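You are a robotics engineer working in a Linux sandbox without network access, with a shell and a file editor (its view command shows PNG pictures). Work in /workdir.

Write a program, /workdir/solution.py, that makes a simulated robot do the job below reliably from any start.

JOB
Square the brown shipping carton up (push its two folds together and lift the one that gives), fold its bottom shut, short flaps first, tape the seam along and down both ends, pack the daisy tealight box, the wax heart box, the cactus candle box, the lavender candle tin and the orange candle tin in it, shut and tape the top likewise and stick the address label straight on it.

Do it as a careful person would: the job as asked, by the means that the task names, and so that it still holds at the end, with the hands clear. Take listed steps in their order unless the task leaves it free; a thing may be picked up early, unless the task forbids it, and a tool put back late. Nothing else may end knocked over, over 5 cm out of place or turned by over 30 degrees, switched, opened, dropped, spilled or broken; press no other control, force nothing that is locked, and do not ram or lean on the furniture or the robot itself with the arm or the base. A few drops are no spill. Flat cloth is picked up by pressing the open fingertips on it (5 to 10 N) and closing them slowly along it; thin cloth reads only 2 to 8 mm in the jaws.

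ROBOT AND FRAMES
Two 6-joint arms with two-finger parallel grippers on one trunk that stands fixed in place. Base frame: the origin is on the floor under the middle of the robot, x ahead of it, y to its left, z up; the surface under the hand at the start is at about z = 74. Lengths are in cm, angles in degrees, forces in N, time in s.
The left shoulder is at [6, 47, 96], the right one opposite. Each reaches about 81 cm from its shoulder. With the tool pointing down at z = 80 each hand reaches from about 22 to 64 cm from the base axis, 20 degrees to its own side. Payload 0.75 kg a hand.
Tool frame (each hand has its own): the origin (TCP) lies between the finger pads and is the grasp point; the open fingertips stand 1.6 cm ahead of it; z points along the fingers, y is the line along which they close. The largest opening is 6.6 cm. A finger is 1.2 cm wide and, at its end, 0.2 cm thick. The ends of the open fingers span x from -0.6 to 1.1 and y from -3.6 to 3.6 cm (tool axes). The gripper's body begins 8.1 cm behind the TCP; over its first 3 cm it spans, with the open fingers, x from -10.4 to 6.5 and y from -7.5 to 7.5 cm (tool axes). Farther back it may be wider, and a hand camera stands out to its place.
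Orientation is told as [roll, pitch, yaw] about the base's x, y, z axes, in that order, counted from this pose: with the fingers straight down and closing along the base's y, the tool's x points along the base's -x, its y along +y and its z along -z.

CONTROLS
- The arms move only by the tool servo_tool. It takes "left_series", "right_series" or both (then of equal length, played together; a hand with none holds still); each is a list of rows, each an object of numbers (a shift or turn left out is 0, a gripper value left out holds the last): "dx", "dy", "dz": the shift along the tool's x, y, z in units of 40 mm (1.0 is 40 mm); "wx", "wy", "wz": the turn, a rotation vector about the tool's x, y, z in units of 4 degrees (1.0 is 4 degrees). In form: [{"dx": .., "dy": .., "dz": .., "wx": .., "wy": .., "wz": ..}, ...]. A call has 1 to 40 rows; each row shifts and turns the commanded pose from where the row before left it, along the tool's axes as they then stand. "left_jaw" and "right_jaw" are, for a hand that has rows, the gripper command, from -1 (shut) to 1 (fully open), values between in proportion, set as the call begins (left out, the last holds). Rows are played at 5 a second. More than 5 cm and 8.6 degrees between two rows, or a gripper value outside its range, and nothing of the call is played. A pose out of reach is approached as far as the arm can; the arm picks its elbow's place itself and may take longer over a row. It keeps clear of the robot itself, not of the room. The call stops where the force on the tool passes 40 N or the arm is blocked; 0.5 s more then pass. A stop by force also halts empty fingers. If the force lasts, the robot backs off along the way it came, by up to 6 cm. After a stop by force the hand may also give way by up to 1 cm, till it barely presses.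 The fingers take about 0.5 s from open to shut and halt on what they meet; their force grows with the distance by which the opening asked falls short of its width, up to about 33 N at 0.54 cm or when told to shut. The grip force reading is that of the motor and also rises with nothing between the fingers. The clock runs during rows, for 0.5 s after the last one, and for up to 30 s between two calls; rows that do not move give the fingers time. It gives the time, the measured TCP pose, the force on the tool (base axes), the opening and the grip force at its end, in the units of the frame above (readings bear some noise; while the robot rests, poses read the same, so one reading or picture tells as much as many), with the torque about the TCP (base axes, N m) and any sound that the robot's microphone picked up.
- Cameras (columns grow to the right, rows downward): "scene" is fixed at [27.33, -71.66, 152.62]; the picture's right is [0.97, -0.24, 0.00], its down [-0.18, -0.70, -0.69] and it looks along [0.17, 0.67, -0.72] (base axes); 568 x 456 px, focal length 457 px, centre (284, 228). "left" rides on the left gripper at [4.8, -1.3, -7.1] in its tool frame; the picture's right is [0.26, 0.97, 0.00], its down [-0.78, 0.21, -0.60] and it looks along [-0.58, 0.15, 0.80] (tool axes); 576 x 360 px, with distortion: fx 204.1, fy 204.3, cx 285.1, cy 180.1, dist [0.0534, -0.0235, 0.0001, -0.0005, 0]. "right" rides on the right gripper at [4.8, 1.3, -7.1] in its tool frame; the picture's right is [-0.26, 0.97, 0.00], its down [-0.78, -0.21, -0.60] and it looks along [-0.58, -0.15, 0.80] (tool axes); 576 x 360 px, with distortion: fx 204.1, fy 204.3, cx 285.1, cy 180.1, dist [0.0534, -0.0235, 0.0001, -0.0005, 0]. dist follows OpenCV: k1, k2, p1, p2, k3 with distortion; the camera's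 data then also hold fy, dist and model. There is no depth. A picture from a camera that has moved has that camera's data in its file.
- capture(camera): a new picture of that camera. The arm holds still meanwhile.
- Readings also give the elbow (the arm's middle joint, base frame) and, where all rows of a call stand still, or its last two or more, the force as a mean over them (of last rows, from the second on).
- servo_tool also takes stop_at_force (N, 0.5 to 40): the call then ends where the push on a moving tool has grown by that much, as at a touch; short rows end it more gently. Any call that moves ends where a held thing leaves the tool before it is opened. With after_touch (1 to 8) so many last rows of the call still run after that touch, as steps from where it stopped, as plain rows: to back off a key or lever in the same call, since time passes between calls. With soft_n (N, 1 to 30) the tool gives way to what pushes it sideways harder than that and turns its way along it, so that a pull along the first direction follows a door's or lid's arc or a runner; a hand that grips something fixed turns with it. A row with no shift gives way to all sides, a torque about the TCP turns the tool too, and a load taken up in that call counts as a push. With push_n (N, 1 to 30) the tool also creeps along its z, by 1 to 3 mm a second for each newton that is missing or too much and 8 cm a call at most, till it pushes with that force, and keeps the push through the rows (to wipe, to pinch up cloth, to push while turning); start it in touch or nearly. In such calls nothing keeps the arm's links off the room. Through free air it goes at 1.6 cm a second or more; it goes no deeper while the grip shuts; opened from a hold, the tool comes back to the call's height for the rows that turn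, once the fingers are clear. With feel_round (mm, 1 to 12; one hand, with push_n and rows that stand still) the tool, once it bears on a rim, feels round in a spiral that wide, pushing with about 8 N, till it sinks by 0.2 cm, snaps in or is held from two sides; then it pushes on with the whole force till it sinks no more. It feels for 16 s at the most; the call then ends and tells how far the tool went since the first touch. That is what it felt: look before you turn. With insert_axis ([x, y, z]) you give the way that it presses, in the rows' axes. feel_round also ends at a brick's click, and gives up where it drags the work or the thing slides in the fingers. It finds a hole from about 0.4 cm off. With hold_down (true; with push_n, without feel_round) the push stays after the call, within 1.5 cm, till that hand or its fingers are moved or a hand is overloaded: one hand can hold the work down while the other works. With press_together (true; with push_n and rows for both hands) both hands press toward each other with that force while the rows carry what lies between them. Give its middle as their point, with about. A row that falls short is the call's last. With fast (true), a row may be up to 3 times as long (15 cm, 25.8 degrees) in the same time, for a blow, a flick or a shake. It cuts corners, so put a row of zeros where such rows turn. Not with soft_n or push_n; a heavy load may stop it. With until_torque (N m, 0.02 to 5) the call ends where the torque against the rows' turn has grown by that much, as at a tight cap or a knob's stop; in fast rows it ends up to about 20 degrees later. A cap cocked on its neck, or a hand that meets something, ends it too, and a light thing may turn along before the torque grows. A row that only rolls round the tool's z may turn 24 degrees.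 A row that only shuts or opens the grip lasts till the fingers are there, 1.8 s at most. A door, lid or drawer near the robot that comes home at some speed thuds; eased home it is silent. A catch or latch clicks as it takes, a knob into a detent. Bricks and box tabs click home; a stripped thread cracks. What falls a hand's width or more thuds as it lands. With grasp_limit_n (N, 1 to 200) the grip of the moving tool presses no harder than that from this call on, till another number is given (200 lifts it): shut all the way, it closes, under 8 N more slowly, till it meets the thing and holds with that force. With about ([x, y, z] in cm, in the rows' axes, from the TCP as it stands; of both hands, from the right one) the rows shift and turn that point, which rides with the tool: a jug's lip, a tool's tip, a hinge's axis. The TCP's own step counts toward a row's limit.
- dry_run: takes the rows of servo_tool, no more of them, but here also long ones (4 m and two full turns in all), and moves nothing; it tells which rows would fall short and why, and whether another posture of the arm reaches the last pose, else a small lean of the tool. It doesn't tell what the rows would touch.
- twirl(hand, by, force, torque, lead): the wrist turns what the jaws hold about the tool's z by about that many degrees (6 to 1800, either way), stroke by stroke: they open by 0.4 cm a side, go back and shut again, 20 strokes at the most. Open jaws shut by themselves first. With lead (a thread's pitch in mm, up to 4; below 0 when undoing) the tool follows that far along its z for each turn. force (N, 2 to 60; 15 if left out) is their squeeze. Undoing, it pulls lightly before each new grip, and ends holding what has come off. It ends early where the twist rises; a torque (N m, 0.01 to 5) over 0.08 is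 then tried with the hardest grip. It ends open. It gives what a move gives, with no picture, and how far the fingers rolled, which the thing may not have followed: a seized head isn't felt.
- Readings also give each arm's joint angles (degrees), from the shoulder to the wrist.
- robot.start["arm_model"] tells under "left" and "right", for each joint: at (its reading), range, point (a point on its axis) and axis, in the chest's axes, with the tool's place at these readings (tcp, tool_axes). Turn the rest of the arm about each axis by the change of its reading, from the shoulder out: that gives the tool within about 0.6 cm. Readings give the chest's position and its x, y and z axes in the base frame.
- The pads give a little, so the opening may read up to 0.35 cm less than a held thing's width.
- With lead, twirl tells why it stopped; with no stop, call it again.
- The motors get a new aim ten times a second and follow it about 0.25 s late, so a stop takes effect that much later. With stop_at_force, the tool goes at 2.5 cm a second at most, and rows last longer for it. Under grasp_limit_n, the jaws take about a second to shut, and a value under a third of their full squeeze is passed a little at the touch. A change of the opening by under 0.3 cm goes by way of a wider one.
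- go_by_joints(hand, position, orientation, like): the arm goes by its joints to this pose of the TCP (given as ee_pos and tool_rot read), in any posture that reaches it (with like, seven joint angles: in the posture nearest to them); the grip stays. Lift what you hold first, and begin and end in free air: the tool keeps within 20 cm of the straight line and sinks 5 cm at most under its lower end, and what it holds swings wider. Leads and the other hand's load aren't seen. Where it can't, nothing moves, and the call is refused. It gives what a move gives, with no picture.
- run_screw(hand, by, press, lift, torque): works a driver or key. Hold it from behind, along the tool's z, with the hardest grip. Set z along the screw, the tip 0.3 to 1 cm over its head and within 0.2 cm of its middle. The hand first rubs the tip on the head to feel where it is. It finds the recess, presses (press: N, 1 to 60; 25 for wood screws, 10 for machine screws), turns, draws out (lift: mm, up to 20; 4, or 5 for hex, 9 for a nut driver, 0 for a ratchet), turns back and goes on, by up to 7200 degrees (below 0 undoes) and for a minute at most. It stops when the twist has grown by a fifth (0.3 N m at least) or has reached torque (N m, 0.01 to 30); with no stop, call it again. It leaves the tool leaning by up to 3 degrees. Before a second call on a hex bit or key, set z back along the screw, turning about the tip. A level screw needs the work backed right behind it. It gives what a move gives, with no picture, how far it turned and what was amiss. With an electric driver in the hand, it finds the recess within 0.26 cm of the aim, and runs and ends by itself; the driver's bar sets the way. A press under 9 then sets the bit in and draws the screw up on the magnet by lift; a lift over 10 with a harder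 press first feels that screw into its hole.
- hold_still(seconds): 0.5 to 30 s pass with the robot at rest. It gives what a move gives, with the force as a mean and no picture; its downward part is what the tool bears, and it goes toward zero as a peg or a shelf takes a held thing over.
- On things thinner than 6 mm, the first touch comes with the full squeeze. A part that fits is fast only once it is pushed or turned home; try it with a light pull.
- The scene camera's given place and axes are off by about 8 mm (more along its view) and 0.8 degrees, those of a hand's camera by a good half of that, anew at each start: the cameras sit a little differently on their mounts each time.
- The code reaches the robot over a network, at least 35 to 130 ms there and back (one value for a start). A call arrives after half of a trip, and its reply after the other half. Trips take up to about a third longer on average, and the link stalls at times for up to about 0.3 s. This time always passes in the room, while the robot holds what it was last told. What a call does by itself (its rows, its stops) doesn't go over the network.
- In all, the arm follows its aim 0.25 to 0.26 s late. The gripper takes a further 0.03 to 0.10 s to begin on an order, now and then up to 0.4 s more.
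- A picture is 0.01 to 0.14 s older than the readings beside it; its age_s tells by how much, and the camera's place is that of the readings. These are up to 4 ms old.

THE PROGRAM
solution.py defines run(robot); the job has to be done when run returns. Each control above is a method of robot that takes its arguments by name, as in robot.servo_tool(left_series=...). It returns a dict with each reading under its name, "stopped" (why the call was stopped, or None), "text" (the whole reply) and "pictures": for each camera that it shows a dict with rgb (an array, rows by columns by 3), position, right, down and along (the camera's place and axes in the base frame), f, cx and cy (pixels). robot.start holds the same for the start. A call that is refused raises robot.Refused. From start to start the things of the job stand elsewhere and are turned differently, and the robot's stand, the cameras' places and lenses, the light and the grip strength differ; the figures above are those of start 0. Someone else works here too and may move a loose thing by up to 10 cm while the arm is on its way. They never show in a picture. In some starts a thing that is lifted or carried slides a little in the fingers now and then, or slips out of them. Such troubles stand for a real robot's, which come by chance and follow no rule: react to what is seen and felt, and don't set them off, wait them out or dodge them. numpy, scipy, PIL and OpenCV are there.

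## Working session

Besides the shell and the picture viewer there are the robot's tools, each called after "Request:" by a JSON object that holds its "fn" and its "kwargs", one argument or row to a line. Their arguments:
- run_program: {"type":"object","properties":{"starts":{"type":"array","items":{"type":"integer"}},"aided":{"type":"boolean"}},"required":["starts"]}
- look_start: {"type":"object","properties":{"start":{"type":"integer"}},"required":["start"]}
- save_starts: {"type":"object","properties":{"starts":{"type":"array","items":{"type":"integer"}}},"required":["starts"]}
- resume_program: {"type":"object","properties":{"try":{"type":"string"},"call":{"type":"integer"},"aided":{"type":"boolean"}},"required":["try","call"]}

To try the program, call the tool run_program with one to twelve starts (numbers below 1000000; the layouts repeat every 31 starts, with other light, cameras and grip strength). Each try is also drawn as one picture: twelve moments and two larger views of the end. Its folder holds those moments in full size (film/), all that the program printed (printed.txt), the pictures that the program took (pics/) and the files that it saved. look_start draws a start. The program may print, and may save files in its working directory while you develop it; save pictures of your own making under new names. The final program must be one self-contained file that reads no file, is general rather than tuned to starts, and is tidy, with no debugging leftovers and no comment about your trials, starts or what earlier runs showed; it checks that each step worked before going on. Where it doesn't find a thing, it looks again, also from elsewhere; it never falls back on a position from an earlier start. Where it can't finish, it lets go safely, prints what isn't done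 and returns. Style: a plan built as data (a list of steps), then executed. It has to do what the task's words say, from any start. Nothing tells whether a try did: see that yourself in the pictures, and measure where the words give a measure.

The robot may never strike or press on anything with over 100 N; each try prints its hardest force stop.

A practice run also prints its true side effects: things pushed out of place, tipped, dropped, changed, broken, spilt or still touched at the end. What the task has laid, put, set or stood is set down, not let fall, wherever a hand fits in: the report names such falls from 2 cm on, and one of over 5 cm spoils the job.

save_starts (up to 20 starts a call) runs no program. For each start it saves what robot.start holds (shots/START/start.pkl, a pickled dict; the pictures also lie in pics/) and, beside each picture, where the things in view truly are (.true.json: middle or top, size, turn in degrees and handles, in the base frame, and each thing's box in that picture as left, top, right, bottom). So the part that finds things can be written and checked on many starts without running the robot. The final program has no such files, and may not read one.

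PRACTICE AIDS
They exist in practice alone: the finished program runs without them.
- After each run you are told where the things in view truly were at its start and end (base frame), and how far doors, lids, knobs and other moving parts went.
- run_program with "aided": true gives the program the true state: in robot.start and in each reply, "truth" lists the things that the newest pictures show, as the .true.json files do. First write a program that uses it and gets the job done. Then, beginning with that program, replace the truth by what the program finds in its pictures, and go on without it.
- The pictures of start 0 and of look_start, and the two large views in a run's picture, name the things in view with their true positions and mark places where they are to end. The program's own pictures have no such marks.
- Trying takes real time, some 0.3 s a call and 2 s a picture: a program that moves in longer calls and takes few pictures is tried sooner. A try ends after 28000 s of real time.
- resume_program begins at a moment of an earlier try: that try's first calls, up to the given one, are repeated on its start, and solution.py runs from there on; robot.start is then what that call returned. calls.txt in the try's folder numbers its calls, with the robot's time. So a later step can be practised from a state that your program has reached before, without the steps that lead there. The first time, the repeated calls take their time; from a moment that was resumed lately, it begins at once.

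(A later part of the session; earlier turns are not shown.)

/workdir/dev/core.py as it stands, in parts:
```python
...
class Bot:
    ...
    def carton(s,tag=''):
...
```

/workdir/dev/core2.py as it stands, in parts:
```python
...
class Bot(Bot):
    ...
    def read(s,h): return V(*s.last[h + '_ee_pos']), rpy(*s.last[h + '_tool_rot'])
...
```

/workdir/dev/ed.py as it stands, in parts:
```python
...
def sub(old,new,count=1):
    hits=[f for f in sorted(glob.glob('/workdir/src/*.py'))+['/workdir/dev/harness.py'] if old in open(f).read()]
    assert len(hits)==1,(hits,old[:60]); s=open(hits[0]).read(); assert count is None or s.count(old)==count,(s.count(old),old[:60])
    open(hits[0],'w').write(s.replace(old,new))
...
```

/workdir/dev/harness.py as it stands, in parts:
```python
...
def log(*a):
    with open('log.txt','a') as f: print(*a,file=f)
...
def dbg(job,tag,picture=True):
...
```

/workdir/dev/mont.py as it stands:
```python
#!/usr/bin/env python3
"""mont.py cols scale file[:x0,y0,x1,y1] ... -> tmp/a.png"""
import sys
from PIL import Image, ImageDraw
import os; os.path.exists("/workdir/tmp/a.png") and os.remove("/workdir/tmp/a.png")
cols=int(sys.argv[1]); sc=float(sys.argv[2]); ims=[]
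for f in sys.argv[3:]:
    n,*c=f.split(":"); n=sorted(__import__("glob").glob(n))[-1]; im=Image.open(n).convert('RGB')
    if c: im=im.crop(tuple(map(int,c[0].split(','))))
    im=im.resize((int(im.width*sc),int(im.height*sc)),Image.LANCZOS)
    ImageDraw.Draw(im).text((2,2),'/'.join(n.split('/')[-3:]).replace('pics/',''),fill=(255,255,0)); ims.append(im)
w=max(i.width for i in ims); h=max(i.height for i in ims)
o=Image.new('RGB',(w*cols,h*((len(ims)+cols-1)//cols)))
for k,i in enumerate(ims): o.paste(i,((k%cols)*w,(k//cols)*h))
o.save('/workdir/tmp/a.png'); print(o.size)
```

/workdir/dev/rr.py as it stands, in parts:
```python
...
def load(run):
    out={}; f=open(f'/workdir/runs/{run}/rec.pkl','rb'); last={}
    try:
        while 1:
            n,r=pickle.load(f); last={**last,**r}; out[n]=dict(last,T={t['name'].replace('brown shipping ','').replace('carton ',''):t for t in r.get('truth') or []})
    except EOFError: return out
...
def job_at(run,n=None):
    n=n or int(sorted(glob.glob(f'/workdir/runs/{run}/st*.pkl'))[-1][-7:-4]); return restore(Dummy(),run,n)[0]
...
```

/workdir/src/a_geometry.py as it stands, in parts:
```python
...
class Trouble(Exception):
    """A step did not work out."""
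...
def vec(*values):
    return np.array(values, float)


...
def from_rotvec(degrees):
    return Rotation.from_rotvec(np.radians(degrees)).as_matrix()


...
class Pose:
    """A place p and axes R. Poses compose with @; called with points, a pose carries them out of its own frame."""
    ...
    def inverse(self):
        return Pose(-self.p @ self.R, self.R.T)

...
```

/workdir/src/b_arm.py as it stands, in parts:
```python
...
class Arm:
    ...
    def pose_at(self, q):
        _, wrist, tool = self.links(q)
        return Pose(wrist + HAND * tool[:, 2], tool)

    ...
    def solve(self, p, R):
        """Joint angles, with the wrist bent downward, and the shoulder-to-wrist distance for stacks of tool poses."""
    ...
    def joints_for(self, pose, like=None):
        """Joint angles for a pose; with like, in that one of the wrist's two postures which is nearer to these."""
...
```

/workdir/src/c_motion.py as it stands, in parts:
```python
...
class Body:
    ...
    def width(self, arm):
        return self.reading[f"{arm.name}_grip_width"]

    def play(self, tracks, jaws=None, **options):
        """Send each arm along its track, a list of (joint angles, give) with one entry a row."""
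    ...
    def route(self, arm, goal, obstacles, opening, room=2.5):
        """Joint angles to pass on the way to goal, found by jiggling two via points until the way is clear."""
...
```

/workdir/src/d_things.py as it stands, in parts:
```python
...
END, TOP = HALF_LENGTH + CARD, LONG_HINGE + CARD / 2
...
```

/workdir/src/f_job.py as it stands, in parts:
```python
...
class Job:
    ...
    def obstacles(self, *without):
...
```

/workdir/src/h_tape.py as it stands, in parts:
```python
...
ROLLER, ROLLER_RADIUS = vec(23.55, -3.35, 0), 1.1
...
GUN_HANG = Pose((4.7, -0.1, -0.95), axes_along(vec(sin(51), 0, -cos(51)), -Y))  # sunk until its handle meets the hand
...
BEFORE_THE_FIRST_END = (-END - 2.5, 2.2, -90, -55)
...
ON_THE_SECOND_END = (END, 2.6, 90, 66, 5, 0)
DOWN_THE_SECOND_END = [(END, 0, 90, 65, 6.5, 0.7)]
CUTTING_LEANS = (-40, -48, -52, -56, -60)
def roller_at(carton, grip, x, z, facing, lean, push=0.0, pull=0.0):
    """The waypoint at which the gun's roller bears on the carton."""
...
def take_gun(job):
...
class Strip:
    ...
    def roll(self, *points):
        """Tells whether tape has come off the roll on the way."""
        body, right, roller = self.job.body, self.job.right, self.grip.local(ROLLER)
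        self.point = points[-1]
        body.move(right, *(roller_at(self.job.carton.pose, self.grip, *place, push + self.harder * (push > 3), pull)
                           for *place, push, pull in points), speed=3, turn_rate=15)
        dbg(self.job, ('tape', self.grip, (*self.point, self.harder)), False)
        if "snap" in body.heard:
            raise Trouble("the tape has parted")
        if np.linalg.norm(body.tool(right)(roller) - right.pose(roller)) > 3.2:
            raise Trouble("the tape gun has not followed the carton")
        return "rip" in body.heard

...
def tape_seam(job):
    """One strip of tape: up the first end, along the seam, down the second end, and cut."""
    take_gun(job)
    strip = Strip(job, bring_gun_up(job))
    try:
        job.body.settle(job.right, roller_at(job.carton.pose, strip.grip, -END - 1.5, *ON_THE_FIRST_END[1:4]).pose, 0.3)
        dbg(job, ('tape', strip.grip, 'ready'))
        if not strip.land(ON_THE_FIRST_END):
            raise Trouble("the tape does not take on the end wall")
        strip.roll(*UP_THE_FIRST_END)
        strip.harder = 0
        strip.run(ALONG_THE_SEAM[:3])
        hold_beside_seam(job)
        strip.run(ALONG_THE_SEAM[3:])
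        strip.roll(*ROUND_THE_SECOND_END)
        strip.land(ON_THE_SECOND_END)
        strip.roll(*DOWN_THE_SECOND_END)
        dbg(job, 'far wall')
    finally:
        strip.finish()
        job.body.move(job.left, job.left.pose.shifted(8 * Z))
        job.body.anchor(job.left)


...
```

View /workdir/tmp/a.png

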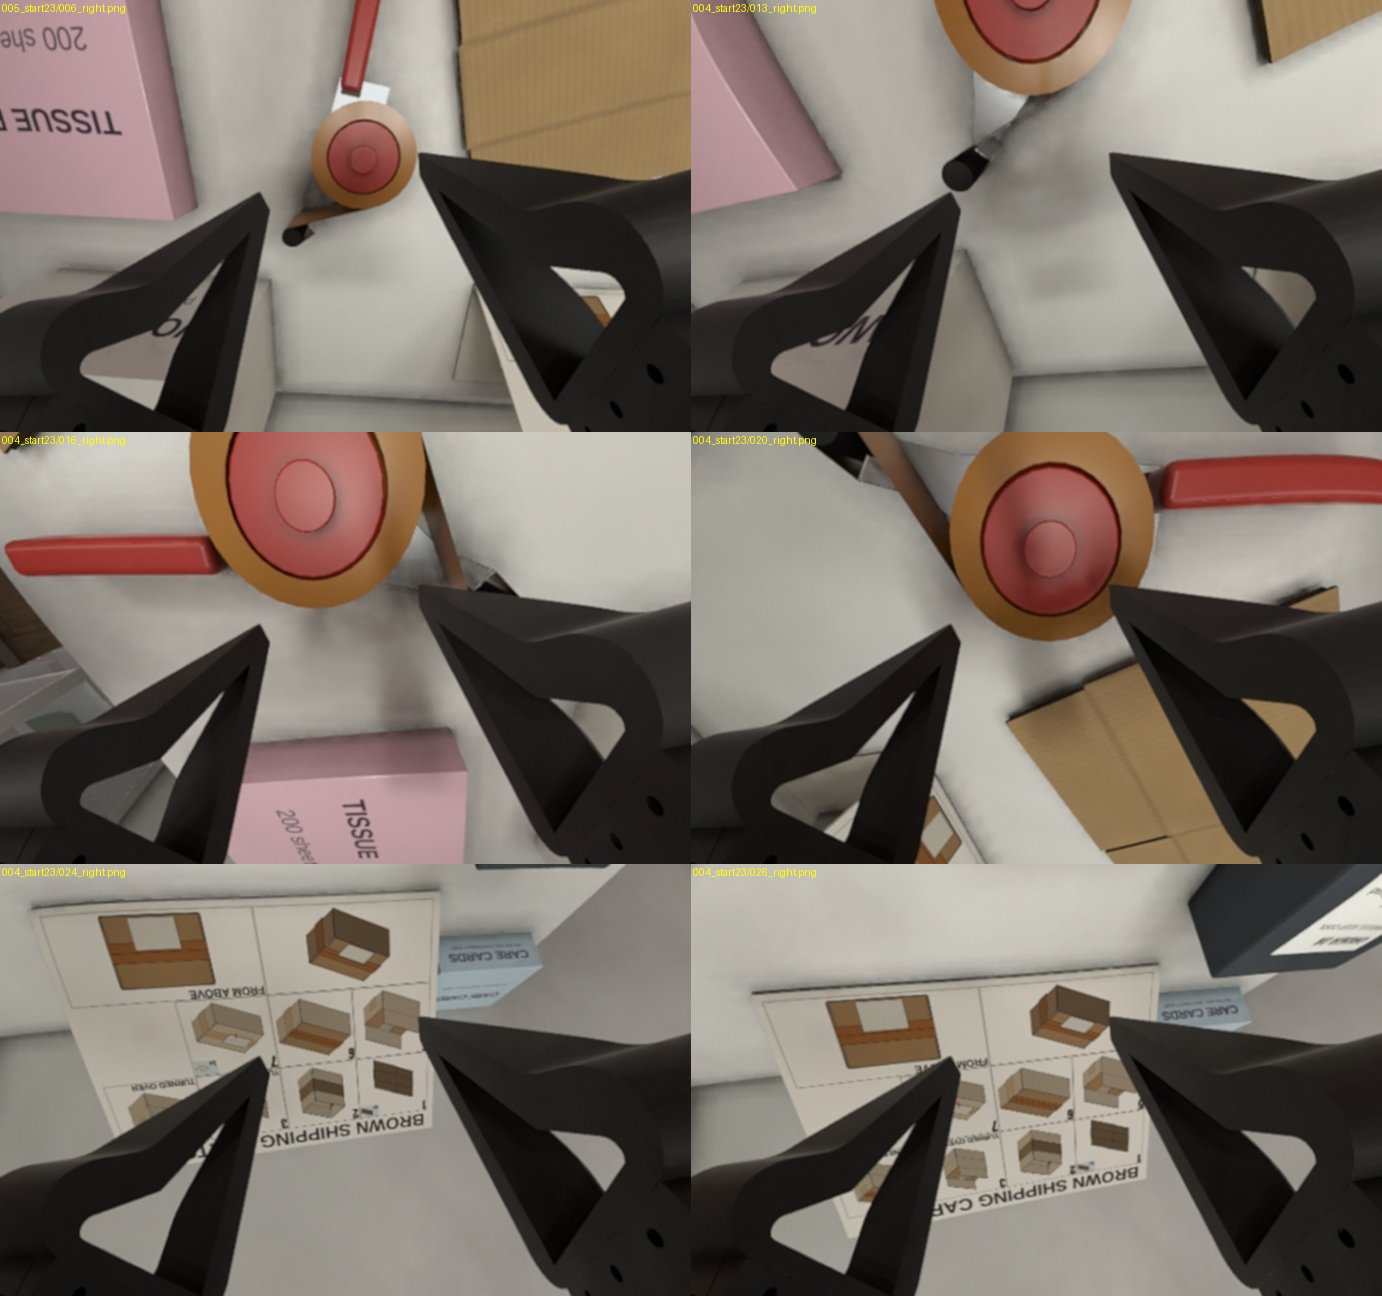

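```bash
cd /workdir; grep -l "left the tool" runs/*/log.txt; for r in 076_start1 076_start23; do grep -n -B8 -A6 "left the tool" runs/$r/log.txt | cut -c1-220; done; grep -c "hang" runs/06[3-9]*/log.txt runs/07*/log.txt | grep -v ":0"; cat dev/calls.py
```

```text
runs/076_start1/log.txt
runs/076_start23/log.txt
43-#117 straddled d=[0.2 0.6 0. ] dyaw=-0 tilt 90 lW 90 B:93,93,90,90 T:0,?,?,-3 lag [-0.2 -0.1 -0.1] [0. 0. 0.]
44-   state d=[0.2 0.6 0. ] dyaw=-0 tilt 90 lW 90 B:93,93,90,90 T:0,?,?,-3
45-== mark 117 t=280.1 cpu=13 next 8: tape the bottom
46-   gun tilt [35.  0.] 0.8
47-   find tape g [ 43.2 -59.1] 28 [0.11 0.09 0.51] 0.97 1.0
48-#125 hang [ 0.1 -0.1  0. ] [ 1. -2. -1.] 33.4
49-#126 hang [-0.  -0.1 -0. ] [ 1. -2. -1.] 13.4
50-#127 hang [ 0.1 -0.1  0. ] [ 1. -2. -1.] 31.8
51:#129 !!TROUBLE a move ended early: stopped in row 22 (right hand): the held thing left the tool; the commanded pose is now the measured one tape_seam/bring_gun_up/travel/play  d=[0.2 0.3 0. ] dyaw=-0 tilt 90 lW 90 B:9
52-   carton 0 [ 40.2 -16.6] 129 0 [90. 90. 52. 53.] 0.04 0.93
53-   find tape g [ 52.1 -68.6] -60 [ 2.  2. 15.] 0.0 0.05
54-   find tape g [ 29.7 -61.6] -60 [ 2.  2. 15.] 0.0 0.0
55-   find tape g [ 62.6 -71.3] 71 [0.12 0.13 0.78] 0.61 1.0
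56-   find label  [54.4 12.2] 8 [0.04 0.04 0.53] 0.76 1.0
57-   find daisy  [40.7 21.6] 109 [0.07 0.08 1.28] 0.97 1.0
44-#121 long before 6: 43 d=[ 0.2 -0.7  0. ] dyaw=0 tilt 90 lW 90 B:94,92,46,45 T:?,?,-0,2 lag [0.5 0.4 0.4] [-0.   0.1 -0.4]
45-#124 long shut d=[ 0.2 -0.6  0. ] dyaw=0 tilt 90 lW 90 B:94,92,90,90 T:0,?,1,? lag [-0.1 -0.2  0.1] [0.2 0.2 0.1]
46-   straddle 1.5 1.4 29.0
47-#129 straddled d=[ 0.2 -0.1  0. ] dyaw=0 tilt 90 lW 90 B:94,95,90,90 T:0,?,?,-2 lag [-0.2 -0.3  0.1] [0. 0. 0.]
48-   state d=[ 0.2 -0.1  0. ] dyaw=0 tilt 90 lW 90 B:94,95,90,90 T:0,?,?,-2
49-== mark 129 t=297.0 cpu=15 next 8: tape the bottom
50-   gun tilt [10. 10.] 0.8
51-   find tape g [ 33.4 -55. ] -12 [0.11 0.08 0.48] 0.96 0.83
52:#139 !!TROUBLE a move ended early: stopped in row 11 (right hand): the held thing left the tool; the commanded pose is now the measured one tape_seam/take_gun/move/stroke/play  d=[ 0.2 -0.3  0. ] dyaw=0 tilt 90 lW 90 
53-   carton 0 [ 41.  -16.7] 126 0 [90. 90. 52. 53.] 0.05 0.83
54-   find tape g [ 32.  -56.7] 0 [0.06 0.08 0.45] 0.97 1.0
55-   find label  [49.   7.3] 0 [0.04 0.04 0.47] 0.82 1.0
56-   find daisy  [36.6 13.4] 93 [0.04 0.06 0.77] 0.96 1.0
57-   find wax he [29.1 18.6] 93 [0.05 0.07 1.17] 0.75 1.0
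58-   find cactus [42.3 22.3] 44 [0.06 0.08 1.93] 0.97 1.0
runs/065_start5/log.txt:3
runs/065_start9/log.txt:3
runs/076_start1/log.txt:3
runs/076_start2/log.txt:9
runs/076_start23/log.txt:6
runs/076_start9/log.txt:9
"""calls.py run a b : joints etc"""
exec(open('/workdir/dev/rr.py').read())
R=load(sys.argv[1])
for n in range(int(sys.argv[2]),int(sys.argv[3])+1):
    r=R[n]; s=r.get('sent',(0,))
    if s[0]!=n: continue
    for a in('left','right'):
        if a+'_series' in s[1]: print(n,a[0],len(s[1][a+'_series']),'p',*np.round(r[a+'_ee_pos'],1),'q',*np.delete(r[a+'_joint angles'],2).round().astype(int),'F',*np.round(r[a+'_force']).astype(int),'w',r[a+'_grip_width'])
```

```bash
cd /workdir; grep -h "tape \[12.4  0\. \+90\. \+65" runs/07*/log.txt runs/06[4-9]*/log.txt | cut -c1-200
```

```text
#156 tape [12.4  0.  90.  65.   6.5  0.7  0. ] est [12.6 -0.5  0.9] 67 true [13.9  0.8 -1.1] 60 rips 1  
#574 tape [12.4  0.  90.  65.   6.5  0.7  0. ] est [12.3 -0.7  0.4] 67 true [13.4 -0.2 -1.1] 61 rips 1 SNAP 
#670 tape [12.4  0.  90.  65.   6.5  0.7  0. ] est [12.5 -0.8  0.6] 66 true [13.7 -0.  -1.3] 59 rips 2 SNAP 
#210 tape [12.4  0.  90.  65.   6.5  0.7  0. ] est [12.8 -0.7  1. ] 66 true [14.1  0.6 -1.4] 58 rips 1  
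#621 tape [12.4  0.  90.  65.   6.5  0.7  0. ] est [12.3 -0.7  0.8] 67 true [14.   1.5 -1.8] 59 rips 0  
#167 tape [12.4  0.  90.  65.   6.5  0.7  0. ] est [12.9 -0.7  0.2] 66 true [13.3 -0.  -1.3] 61 rips 1  
#546 tape [12.4  0.  90.  65.   6.5  0.7  0. ] est [12.4 -0.7  0.8] 67 true [13.3  0.9 -1.1] 60 rips 2 SNAP 
#626 tape [12.4  0.  90.  65.   6.5  0.7  0. ] est [12.  -0.8  0.7] 67 true [13.6  3.  -1.5] 59 rips 0  
#224 tape [12.4  0.  90.  65.   6.5  0.7  0. ] est [12.5 -0.5  0.9] 67 true [13.1 -0.2 -1.2] 61 rips 1  
#214 tape [12.4  0.  90.  65.   6.5  0.7  0. ] est [12.6 -0.6  0.9] 67 true [13.3  0.7 -0.7] 61 rips 1  
```

```bash
cd /workdir; python3 dev/calls.py 076_start1 118 130; python3 dev/calls.py 076_start23 130 140; sed -n 120,131p runs/076_start1/calls.txt; cat > tmp/s.py <<'E'
exec(open('/workdir/dev/rr.py').read())
R=load('076_start1'); job=job_at('076_start1',117); arm=job.right
rows=R[128]['sent'][1]['right_series']; q=np.delete(R[127]['right_joint angles'],2); P=arm.pose_at(q)
print(len(rows))
for i,r in enumerate(rows):
    P=P@Pose(vec(r['dx'],r['dy'],r['dz'])*4,from_rotvec(vec(r['wx'],r['wy'],r['wz'])*4))
    if i%3==0:
        q=arm.solve(P.p,P.R)[0]; g=arm.pose_at(q+arm.zero_error)@GUN_HANG.inverse(); print(i+1,P.p.round(),q.round(),'gun x',g.R[:,0],'z',g.R[:,2],'roller',g(ROLLER).round())
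print(job.edge)
E
python3 tmp/s.py
```

```text
118 r 40 p 40.8 -43.6 86.2 q -18 15 125 55 58 -6 F 2 0 3 w 4.98
119 r 15 p 46.6 -56.1 86.0 q -32 18 127 86 45 46 F 2 -1 4 w 4.98
121 r 6 p 47.0 -56.9 80.2 q -29 25 124 82 36 50 F -8 2 3 w 4.98
123 r 5 p 47.0 -56.8 76.2 q -27 30 122 79 29 52 F -6 2 5 w 4.98
124 r 3 p 47.0 -56.8 76.2 q -26 30 121 78 29 53 F -9 2 6 w 2.17
125 r 11 p 46.5 -56.6 85.6 q -33 18 127 86 44 46 F 9 -4 -11 w 2.17
126 r 5 p 46.5 -56.6 85.7 q -33 18 128 86 44 46 F 8 -2 -11 w 2.18
127 r 5 p 46.5 -56.6 85.7 q -33 18 128 86 44 46 F 7 -4 -11 w 2.17
128 r 26 p 62.6 -51.2 100.8 q -22 35 69 66 76 -31 F 12 -6 0 w 0.01
130 l 6 p 37.0 -8.5 105.0 q 52 28 70 48 40 -64 F -2 0 -6 w 6.56
130 r 40 p 37.3 -44.3 86.8 q 0 -2 135 15 35 56 F -7 1 1 w 4.97
131 r 18 p 38.1 -55.2 86.2 q -20 -3 141 32 18 136 F 8 -2 -3 w 4.97
133 r 7 p 38.0 -55.9 80.1 q -19 10 137 19 18 148 F -7 2 2 w 4.97
134 r 1 p 37.6 -55.7 80.1 q -19 10 137 19 18 148 F 7 -2 -6 w 4.97
136 r 4 p 37.6 -55.9 76.3 q -18 19 133 12 19 156 F -6 0 3 w 4.97
137 r 3 p 37.6 -55.9 76.2 q -18 19 133 11 19 157 F -7 1 3 w 2.26
138 r 11 p 37.6 -55.8 86.1 q -21 -3 142 31 19 134 F -3 1 4 w 0.02
140 l 6 p 37.3 -8.2 103.4 q 50 29 76 68 40 98 F -1 1 -5 w 6.54
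120 292.8 s capture
121 294.9 s servo_tool
122 294.9 s capture
123 296.6 s servo_tool
124 297.9 s servo_tool
125 300.7 s servo_tool
126 302.3 s servo_tool
127 303.9 s servo_tool
128 309.0 s servo_tool
129 309.1 s capture
130 310.9 s servo_tool
131 312.4 s servo_tool
26
1 [ 48. -57.  86.] [-33.  18. 126.  86.  45.  43.] gun x [0.86 0.51 0.02] z [-0.03  0.03  1.  ] roller [ 65. -50.  87.]
4 [ 51. -57.  88.] [-32.  21. 119.  85.  49.  31.] gun x [0.73 0.68 0.07] z [-0.23  0.15  0.96] roller [ 67. -47.  91.]
7 [ 54. -58.  92.] [-32.  22. 111.  84.  54.  16.] gun x [0.57 0.82 0.08] z [-0.49  0.26  0.83] roller [ 67. -44.  96.]
10 [ 57. -58.  96.] [-31.  23. 103.  84.  59.   2.] gun x [0.4  0.92 0.01] z [-0.72  0.3   0.62] roller [ 66. -41.  99.]
13 [ 59. -57.  99.] [-30.  26.  94.  81.  63. -10.] gun x [ 0.21  0.97 -0.12] z [-0.89  0.24  0.39] roller [ 64. -38. 100.]
16 [ 61. -54. 100.] [-26.  30.  83.  74.  69. -19.] gun x [ 0.    0.95 -0.31] z [-0.97  0.07  0.21] roller [ 61. -35.  97.]
19 [ 63. -51. 100.] [-23.  35.  72.  67.  74. -29.] gun x [-0.17  0.85 -0.51] z [-0.99 -0.16  0.06] roller [ 59. -34.  93.]
22 [ 63. -47.  98.] [-18.  41.  63.  63.  82. -38.] gun x [-0.34  0.73 -0.6 ] z [-0.9  -0.43 -0.01] roller [ 55. -31.  90.]
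25 [ 62. -42.  97.] [-14.  45.  60.  64.  89. -41.] gun x [-0.48  0.68 -0.56] z [-0.81 -0.59 -0.02] roller [ 51. -29.  89.]
24.5
```

```bash
cd /workdir; cat dev/ed.py; python3 - <<'E'
exec(open('/workdir/dev/ed.py').read())
sub('DOWN_THE_SECOND_END = [(END, 0, 90, 65, 6.5, 0.7)]','DOWN_THE_SECOND_END = (END, 1.1, 90, 65, 6.5, 0.7)')
sub('strip.roll(*DOWN_THE_SECOND_END)','strip.roll(DOWN_THE_SECOND_END)')
sub('''        if "snap" in body.heard:
            raise Trouble("the tape has parted")''','''        if "snap" in body.heard and self.point != DOWN_THE_SECOND_END:
            raise Trouble("the tape has parted")''')
E
cat > dev/x6.py <<'E'
def HOOK(job):
    take_gun(job)
    body,right=job.body,job.right
    goal=right.joints_for(roller_at(job.carton.pose, GUN_HANG, *BEFORE_THE_FIRST_END).pose)
    nodes=[right.q,*body.route(right,goal,job.obstacles(),right.opening)]
    for a,b in zip(nodes,nodes[1:]):
        for part in np.array_split(np.linspace(a,b,10)[1:],3):
            body.play({right:[(q,np.zeros(6)) for q in part]}); dbg(job,('hang',)); log(body.reading['clock'],body.width(right))
    raise KeyboardInterrupt
E
dev/b x6.py "RESUME='076_start1',117"
```

```text
import glob
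def sub(old,new,count=1):
    hits=[f for f in sorted(glob.glob('/workdir/src/*.py'))+['/workdir/dev/harness.py'] if old in open(f).read()]
    assert len(hits)==1,(hits,old[:60]); s=open(hits[0]).read(); assert count is None or s.count(old)==count,(s.count(old),old[:60])
    open(hits[0],'w').write(s.replace(old,new))
def span(a,b,new):
    """replace from a up to (not including) b"""
    hits=[f for f in sorted(glob.glob('/workdir/src/*.py'))+['/workdir/dev/harness.py'] if a in open(f).read()]
    assert len(hits)==1,(hits,a[:60]); s=open(hits[0]).read(); assert s.count(a)==1,a; i=s.index(a); j=s.index(b,i+len(a)) if b else len(s)
    open(hits[0],'w').write(s[:i]+new+s[j:])
```

Request:
{"fn": "resume_program", "kwargs": {
  "try": "076_start1",
  "call": 117,
  "aided": true
}}

```text
start 1: the program ran to its end; ended at 308 s after 14 calls; force stops 0; side effects: parcel back bottom is still touched; parcel front bottom is still touched; picture: runs/077_start1/film.png
truly, at the start (base frame, cm): brown shipping carton middle [44.2, -13.5, 74.2], turned -72.0 degrees; daisy tealight box middle [40.7, 21.4, 75.2], turned 111.0 degrees; brown shipping carton inside top [40.0, -14.9, 82.8], turned -72.0 degrees; wax heart box middle [30.5, 24.0, 75.3], turned 120.0 degrees; cactus candle box middle [30.5, 8.8, 76.0], turned -74.0 degrees; lavender candle tin middle [41.4, 10.2, 75.9], turned -99.0 degrees; orange candle tin middle [53.1, 23.6, 75.9], turned 91.0 degrees; address label middle [54.3, 11.8, 81.5], turned -83.0 degrees; brown shipping carton left bottom flap middle [34.6, -13.0, 74.9], turned to 0.0 degrees (shut 90.0, open 0.0); brown shipping carton front bottom flap middle [35.3, -16.4, 74.2], turned to 0.0 degrees (shut 90.0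, open 0.0); brown shipping carton left wall middle [43.1, -10.2, 74.9], turned to 2.0 degrees (shut 90.0, open 0.0); label feeder middle [56.9, 12.1, 77.7], turned -83.0 degrees; brown shipping carton left top flap middle [51.7, -7.4, 74.9], turned to 0.0 degrees (shut 90.0, open 0.0); brown shipping carton front top flap middle [53.2, -10.6, 74.2], turned to 0.0 degrees (shut 90.0, open 0.0); brown shipping carton back bottom flap middle [40.6, -32.6, 75.2], turned to 0.0 degrees (shut 90.0, open 0.0); brown shipping carton back wall middle [49.5, -29.7, 75.2], turned to 178.0 degrees (shut 90.0, open 0.0)
truly, at the end (base frame, cm): brown shipping carton middle [33.1, -22.3, 87.6], turned -51.0 degrees; daisy tealight box middle [40.7, 21.4, 75.2], turned 111.0 degrees; brown shipping carton inside top [39.9, -16.9, 92.1], turned -51.0 degrees; wax heart box middle [30.5, 24.0, 75.3], turned 120.0 degrees; cactus candle box middle [30.5, 8.8, 76.0], turned -74.0 degrees; lavender candle tin middle [41.5, 10.2, 75.9], turned -100.0 degrees; orange candle tin middle [53.1, 23.6, 75.9], turned 91.0 degrees; address label middle [54.3, 11.8, 81.5], turned -83.0 degrees; brown shipping carton left bottom flap middle [34.9, -10.8, 92.1], turned to 93.0 degrees (shut 90.0, open 0.0); brown shipping carton left wall middle [32.2, -7.5, 87.6], turned to 89.5 degrees (shut 90.0, open 0.0); brown shipping carton back bottom flap middle [43.3, -14.2, 92.7], turned to 89.7 degrees (shut 90.0, open 0.0); brown shipping carton front bottom flap middle [36.5, -19.6, 92.7], turned to 89.7 degrees (shut 90.0, open 0.0); brown shipping carton back wall middle [46.7, -11.5, 87.6], turned to 90.5 degrees (shut 90.0, open 0.0); red tape gun middle [54.9, -57.4, 76.9], turned 45.0 degrees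; brown shipping carton right bottom flap middle [44.9, -23.0, 92.2], turned to 91.4 degrees (shut 90.0, open 0.0); brown shipping carton left top flap middle [32.2, -7.5, 78.6], turned to 0.0 degrees (shut 90.0, open 0.0)
truly, parts that move: brown shipping carton left bottom flap turns from 90 (shut) to 0 (open) degrees: 0 at the start, 0 to 154.4 on the way, 93 at the end; brown shipping carton front bottom flap turns from 90 (shut) to 0 (open) degrees: 0 at the start, 0 to 90.4 on the way, 89.7 at the end; brown shipping carton left wall turns from 90 (shut) to 0 (open) degrees: 2 at the start, 2 to 135 on the way, 89.5 at the end; brown shipping carton left top flap turns from 90 (shut) to 0 (open) degrees: 0 at the start, 0 to 0 on the way, 0 at the end; brown shipping carton front top flap turns from 90 (shut) to 0 (open) degrees: 0 at the start, -0.5 to 4 on the way, 4 at the end; brown shipping carton back bottom flap turns from 90 (shut) to 0 (open) degrees: 0 at the start, 0 to 90.4 on the way, 89.7 at the end; brown shipping carton back wall turns from 90 (shut) to 0 (open) degrees: 178 at the start, 45 to 178 on the way, 90.5 at the end; brown shipping carton back top flap turns from 90 (shut) to 0 (open) degrees: 0 at the start, -2.8 to 1.4 on the way, -2.8 at the end
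```

```bash
cd /workdir; dev/lg
```

```text
#### runs/077_start1
 gun tilt [35 0] 0.8
 find tape g [43.2 -59.1] 29 [0.11 0.09 0.51] 0.97 1.0
#126 hang [-0 -0.1 -0.1] [1 -2 -1] 33.5
#127 hang [-0 -0.1 -0.1] [0 -2 -0] 13.7
#128 hang [-0 -0.1 -0.1] [0 -1 -0] 32.5
#130 hang [13 0.7 -6.7] [-1 1 0] 25.9
306.9 0.03
ABORT Trouble('a move ended early: stopped in row 1 (right hand): the held thing left the tool; the commanded pose is now the measured one') [('run', 'if HOOK: HOOK(job)'), ('HOOK', "body.play({right:
wall 24 cpu 3
```

```bash
cd /workdir; W=170 dev/lg 076_start23 24; grep -h -B1 -A1 "packed at" runs/076_start{23,9,2}/log.txt | grep -v "^--" | cut -c1-130 | sed 's/  */ /g' | head -48; ls runs/076_start23 | grep "^c6[3-9].*png" | tr '\n' ' '
```

```text
#### runs/076_start23
== mark 638 t=1299.5 cpu=64 next 24: take the address label
 find label [49 7.2] 0 [0.04 0.04 0.54] 0.76 1.0
#649 label up d=[0.2 -0.3 -0] dyaw=0 tilt 90 lW 90 rW 90 B:?,?,?,? T:90,90,90,90 lag [0 0 0] [-0.1 -0 -0]
 state d=[0.2 -0.3 -0] dyaw=0 tilt 90 lW 90 rW 90 B:?,?,?,? T:90,90,90,90
== mark 649 t=1324.7 cpu=65 next 25: stick the address label on
 carton 0 [39.7 -16.5] 131 0 [90 90 90 89] 0.05 0.8
#654 label over d=[0.2 -0.3 -0] dyaw=0 tilt 90 lW 90 rW 90 B:?,?,?,? T:90,90,90,90 lag [-0 -0 -0] [0 0 0]
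#657 label laid d=[0.1 -0.2 -0] dyaw=0 tilt 90 lW 90 rW 90 B:?,?,?,? T:90,90,90,90 lag [0.2 -0 0.8] [0.1 -0.1 0.1]
#665 label done d=[0.1 -0.2 -0] dyaw=0 tilt 90 lW 90 rW 90 B:?,?,?,? T:90,90,90,90 lag [0 0 0] [0 0 0]
 state d=[0.1 -0.2 -0] dyaw=0 tilt 90 lW 90 rW 90 B:?,?,?,? T:90,90,90,90
== mark 665 t=1358.4 cpu=65 next 26: take the hands clear
 state d=[0.1 -0.2 -0] dyaw=0 tilt 90 lW 90 rW 90 B:?,?,?,? T:90,90,90,90
== mark 667 t=1366.2 cpu=66 next 27: END
FINISHED
wall 1337 cpu 66
 find daisy [ 41.4 -10.4] 9 [0.11 0.09 1.88] 0.58 1.0
 packed at [ 9.8 -3.92 -3.37]
#372 truly daisy r 0 in tool [-4.2 14.3 31. ] in carton [ 9.7 -3.3 -3.3] yaw 85 tilt 0 w 6.57 lag [-0.1 -0.1 -0.1] 
 find wax he [ 46. -29.2] 20 [0.09 0.09 1.92] 0.68 1.0
 packed at [-9.48 -3.52 -3.27]
#419 truly wax he r 0 in tool [-9. -4.1 29.2] in carton [-8.9 -3.3 -3.2] yaw -86 tilt 0 w 6.59 lag [-0.1 -0.1 0. ] 
 find cactus [ 45.6 -20.8] 13 [0.1 0.07 1.95] 0.94 1.0
 packed at [-1.25 -5.3 -2.57]
#462 truly cactus r 0 in tool [-8.7 4.1 29.7] in carton [-1. -5.1 -2.6] yaw -90 tilt 4 w 6.61 lag [-0.2 -0.1 0. ] 
 find lavend [ 35.1 -23.9] 0 [0.1 0.08 0. ] 0.69 0.85
 packed at [-1.51 5.67 -2.67]
#489 truly lavend r 0 in tool [-11. -0.9 29.1] in carton [-1.2 5.7 -2.7] yaw 52 tilt 5 w 6.61 lag [0. 0. 0.1] 
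 find orange [ 39. -19.8] 0 [0.09 0.08 0. ] 0.94 1.0
 packed at [ 1.4 0.81 -2.67]
#533 truly orange r 0 in tool [-7.1 -4.8 29.6] in carton [ 1.9 1. -2.7] yaw 61 tilt 5 w 6.59 lag [0. 0. 0.2] 
 find daisy [ 41. -10.9] 9 [0.1 0.09 1.86] 0.61 1.0
 packed at [ 9.7 -3.47 -3.37]
#297 truly daisy r 0 in tool [-3.6 13.5 29.1] in carton [ 9.1 -3. -3.3] yaw 86 tilt 0 w 6.55 lag [-0.1 -0.1 -0. ] 
 find wax he [ 46. -29.6] 21 [0.12 0.14 3.12] 0.55 1.0
 packed at [-9.6 -3.54 -3.27]
#345 truly wax he r 0 in tool [-8.2 -4.6 30.3] in carton [-9.6 -3. -3.2] yaw -87 tilt 0 w 6.62 lag [-0.1 -0.1 -0. ] 
 find cactus [ 45.5 -21.2] 18 [0.08 0.07 1.86] 0.82 1.0
 packed at [-1.27 -5.26 -2.57]
#374 truly cactus r 0 in tool [-8.3 3.8 29.4] in carton [-1.8 -5. -2.6] yaw -90 tilt 4 w 6.59 lag [-0.2 -0. 0.1] 
 find lavend [ 35.4 -23.7] 0 [0.09 0.07 0. ] 0.64 0.98
 packed at [-1.17 5.18 -2.67]
#417 truly lavend r 0 in tool [-11.4 -0.8 28.5] in carton [-1.6 5.4 -2.8] yaw -13 tilt 5 w 6.61 lag [ 0.1 -0. 0.2] 
 find orange [ 38.8 -19.7] 0 [0.08 0.08 0. ] 0.69 1.0
 packed at [ 1.96 0.87 -2.67]
#459 truly orange r 0 in tool [-7.3 -5.2 28.8] in carton [ 1.4 1. -2.7] yaw 86 tilt 5 w 6.58 lag [ 0. -0.1 0.2] 
 find daisy [ 40.8 -10.8] 12 [0.11 0.07 1.48] 0.78 1.0
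 packed at [ 9.59 -3.31 -3.37]
#304 truly daisy r 0 in tool [-3.5 14. 29. ] in carton [ 9.5 -2.9 -3.3] yaw 88 tilt 0 w 6.58 lag [-0. -0.1 0.1] 
 find wax he [ 45.5 -29.6] 23 [0.11 0.12 2.69] 0.59 1.0
 packed at [-9.77 -3.45 -3.27]
#352 truly wax he r 0 in tool [-8.5 -4.1 29.9] in carton [-9.1 -3. -3.2] yaw -85 tilt 0 w 6.59 lag [-0.1 0. 0.1] 
 find cactus [ 45.2 -21. ] 17 [0.09 0.07 1.94] 0.77 1.0
 packed at [-1.26 -5.18 -2.57]
#381 truly cactus r 0 in tool [-8.6 4. 29.4] in carton [-1.3 -5. -2.6] yaw -90 tilt 4 w 6.6 lag [-0.1 0.1 0.1] 
 find lavend [ 34.7 -23.7] 0 [0.09 0.08 0. ] 0.61 0.98
 packed at [-1.48 5.66 -2.67]
#423 truly lavend r 0 in tool [-10.6 -1.1 29.1] in carton [-1.4 5.5 -2.8] yaw 78 tilt 4 w 6.56 lag [ 0.1 -0. 0.2] 
 find orange [ 38.7 -19.6] 0 [0.08 0.08 0. ] 0.86 1.0
 packed at [ 1.55 0.86 -2.67]
#465 truly orange r 0 in tool [-6.4 -4.8 29.5] in carton [ 1.6 0.8 -2.7] yaw 8 tilt 5 w 6.58 lag [-0. -0. 0.1] 
c630_s.png c631_r.png c636_s.png c637_l.png c638_r.png c641_s.png c642_l.png c649_s.png c652_s.png c653_l.png c654_r.png c657_s.png c665_s.png 
```

```bash
cd /workdir; ls runs/076_start9 | grep "^c6[4-9].*png" | tr '\n' ' '; python3 dev/mont.py 3 0.8 runs/076_start23/c65{2_s,3_l,4_r}.png runs/076_start9/c65{6_s,7_l,8_r}.png runs/076_start23/c6{49,57,65}_s.png
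```

```text
c641_s.png c642_l.png c643_r.png c646_s.png c647_l.png c653_s.png c656_s.png c657_l.png c658_r.png c661_s.png c669_s.png (1380, 1092)
```

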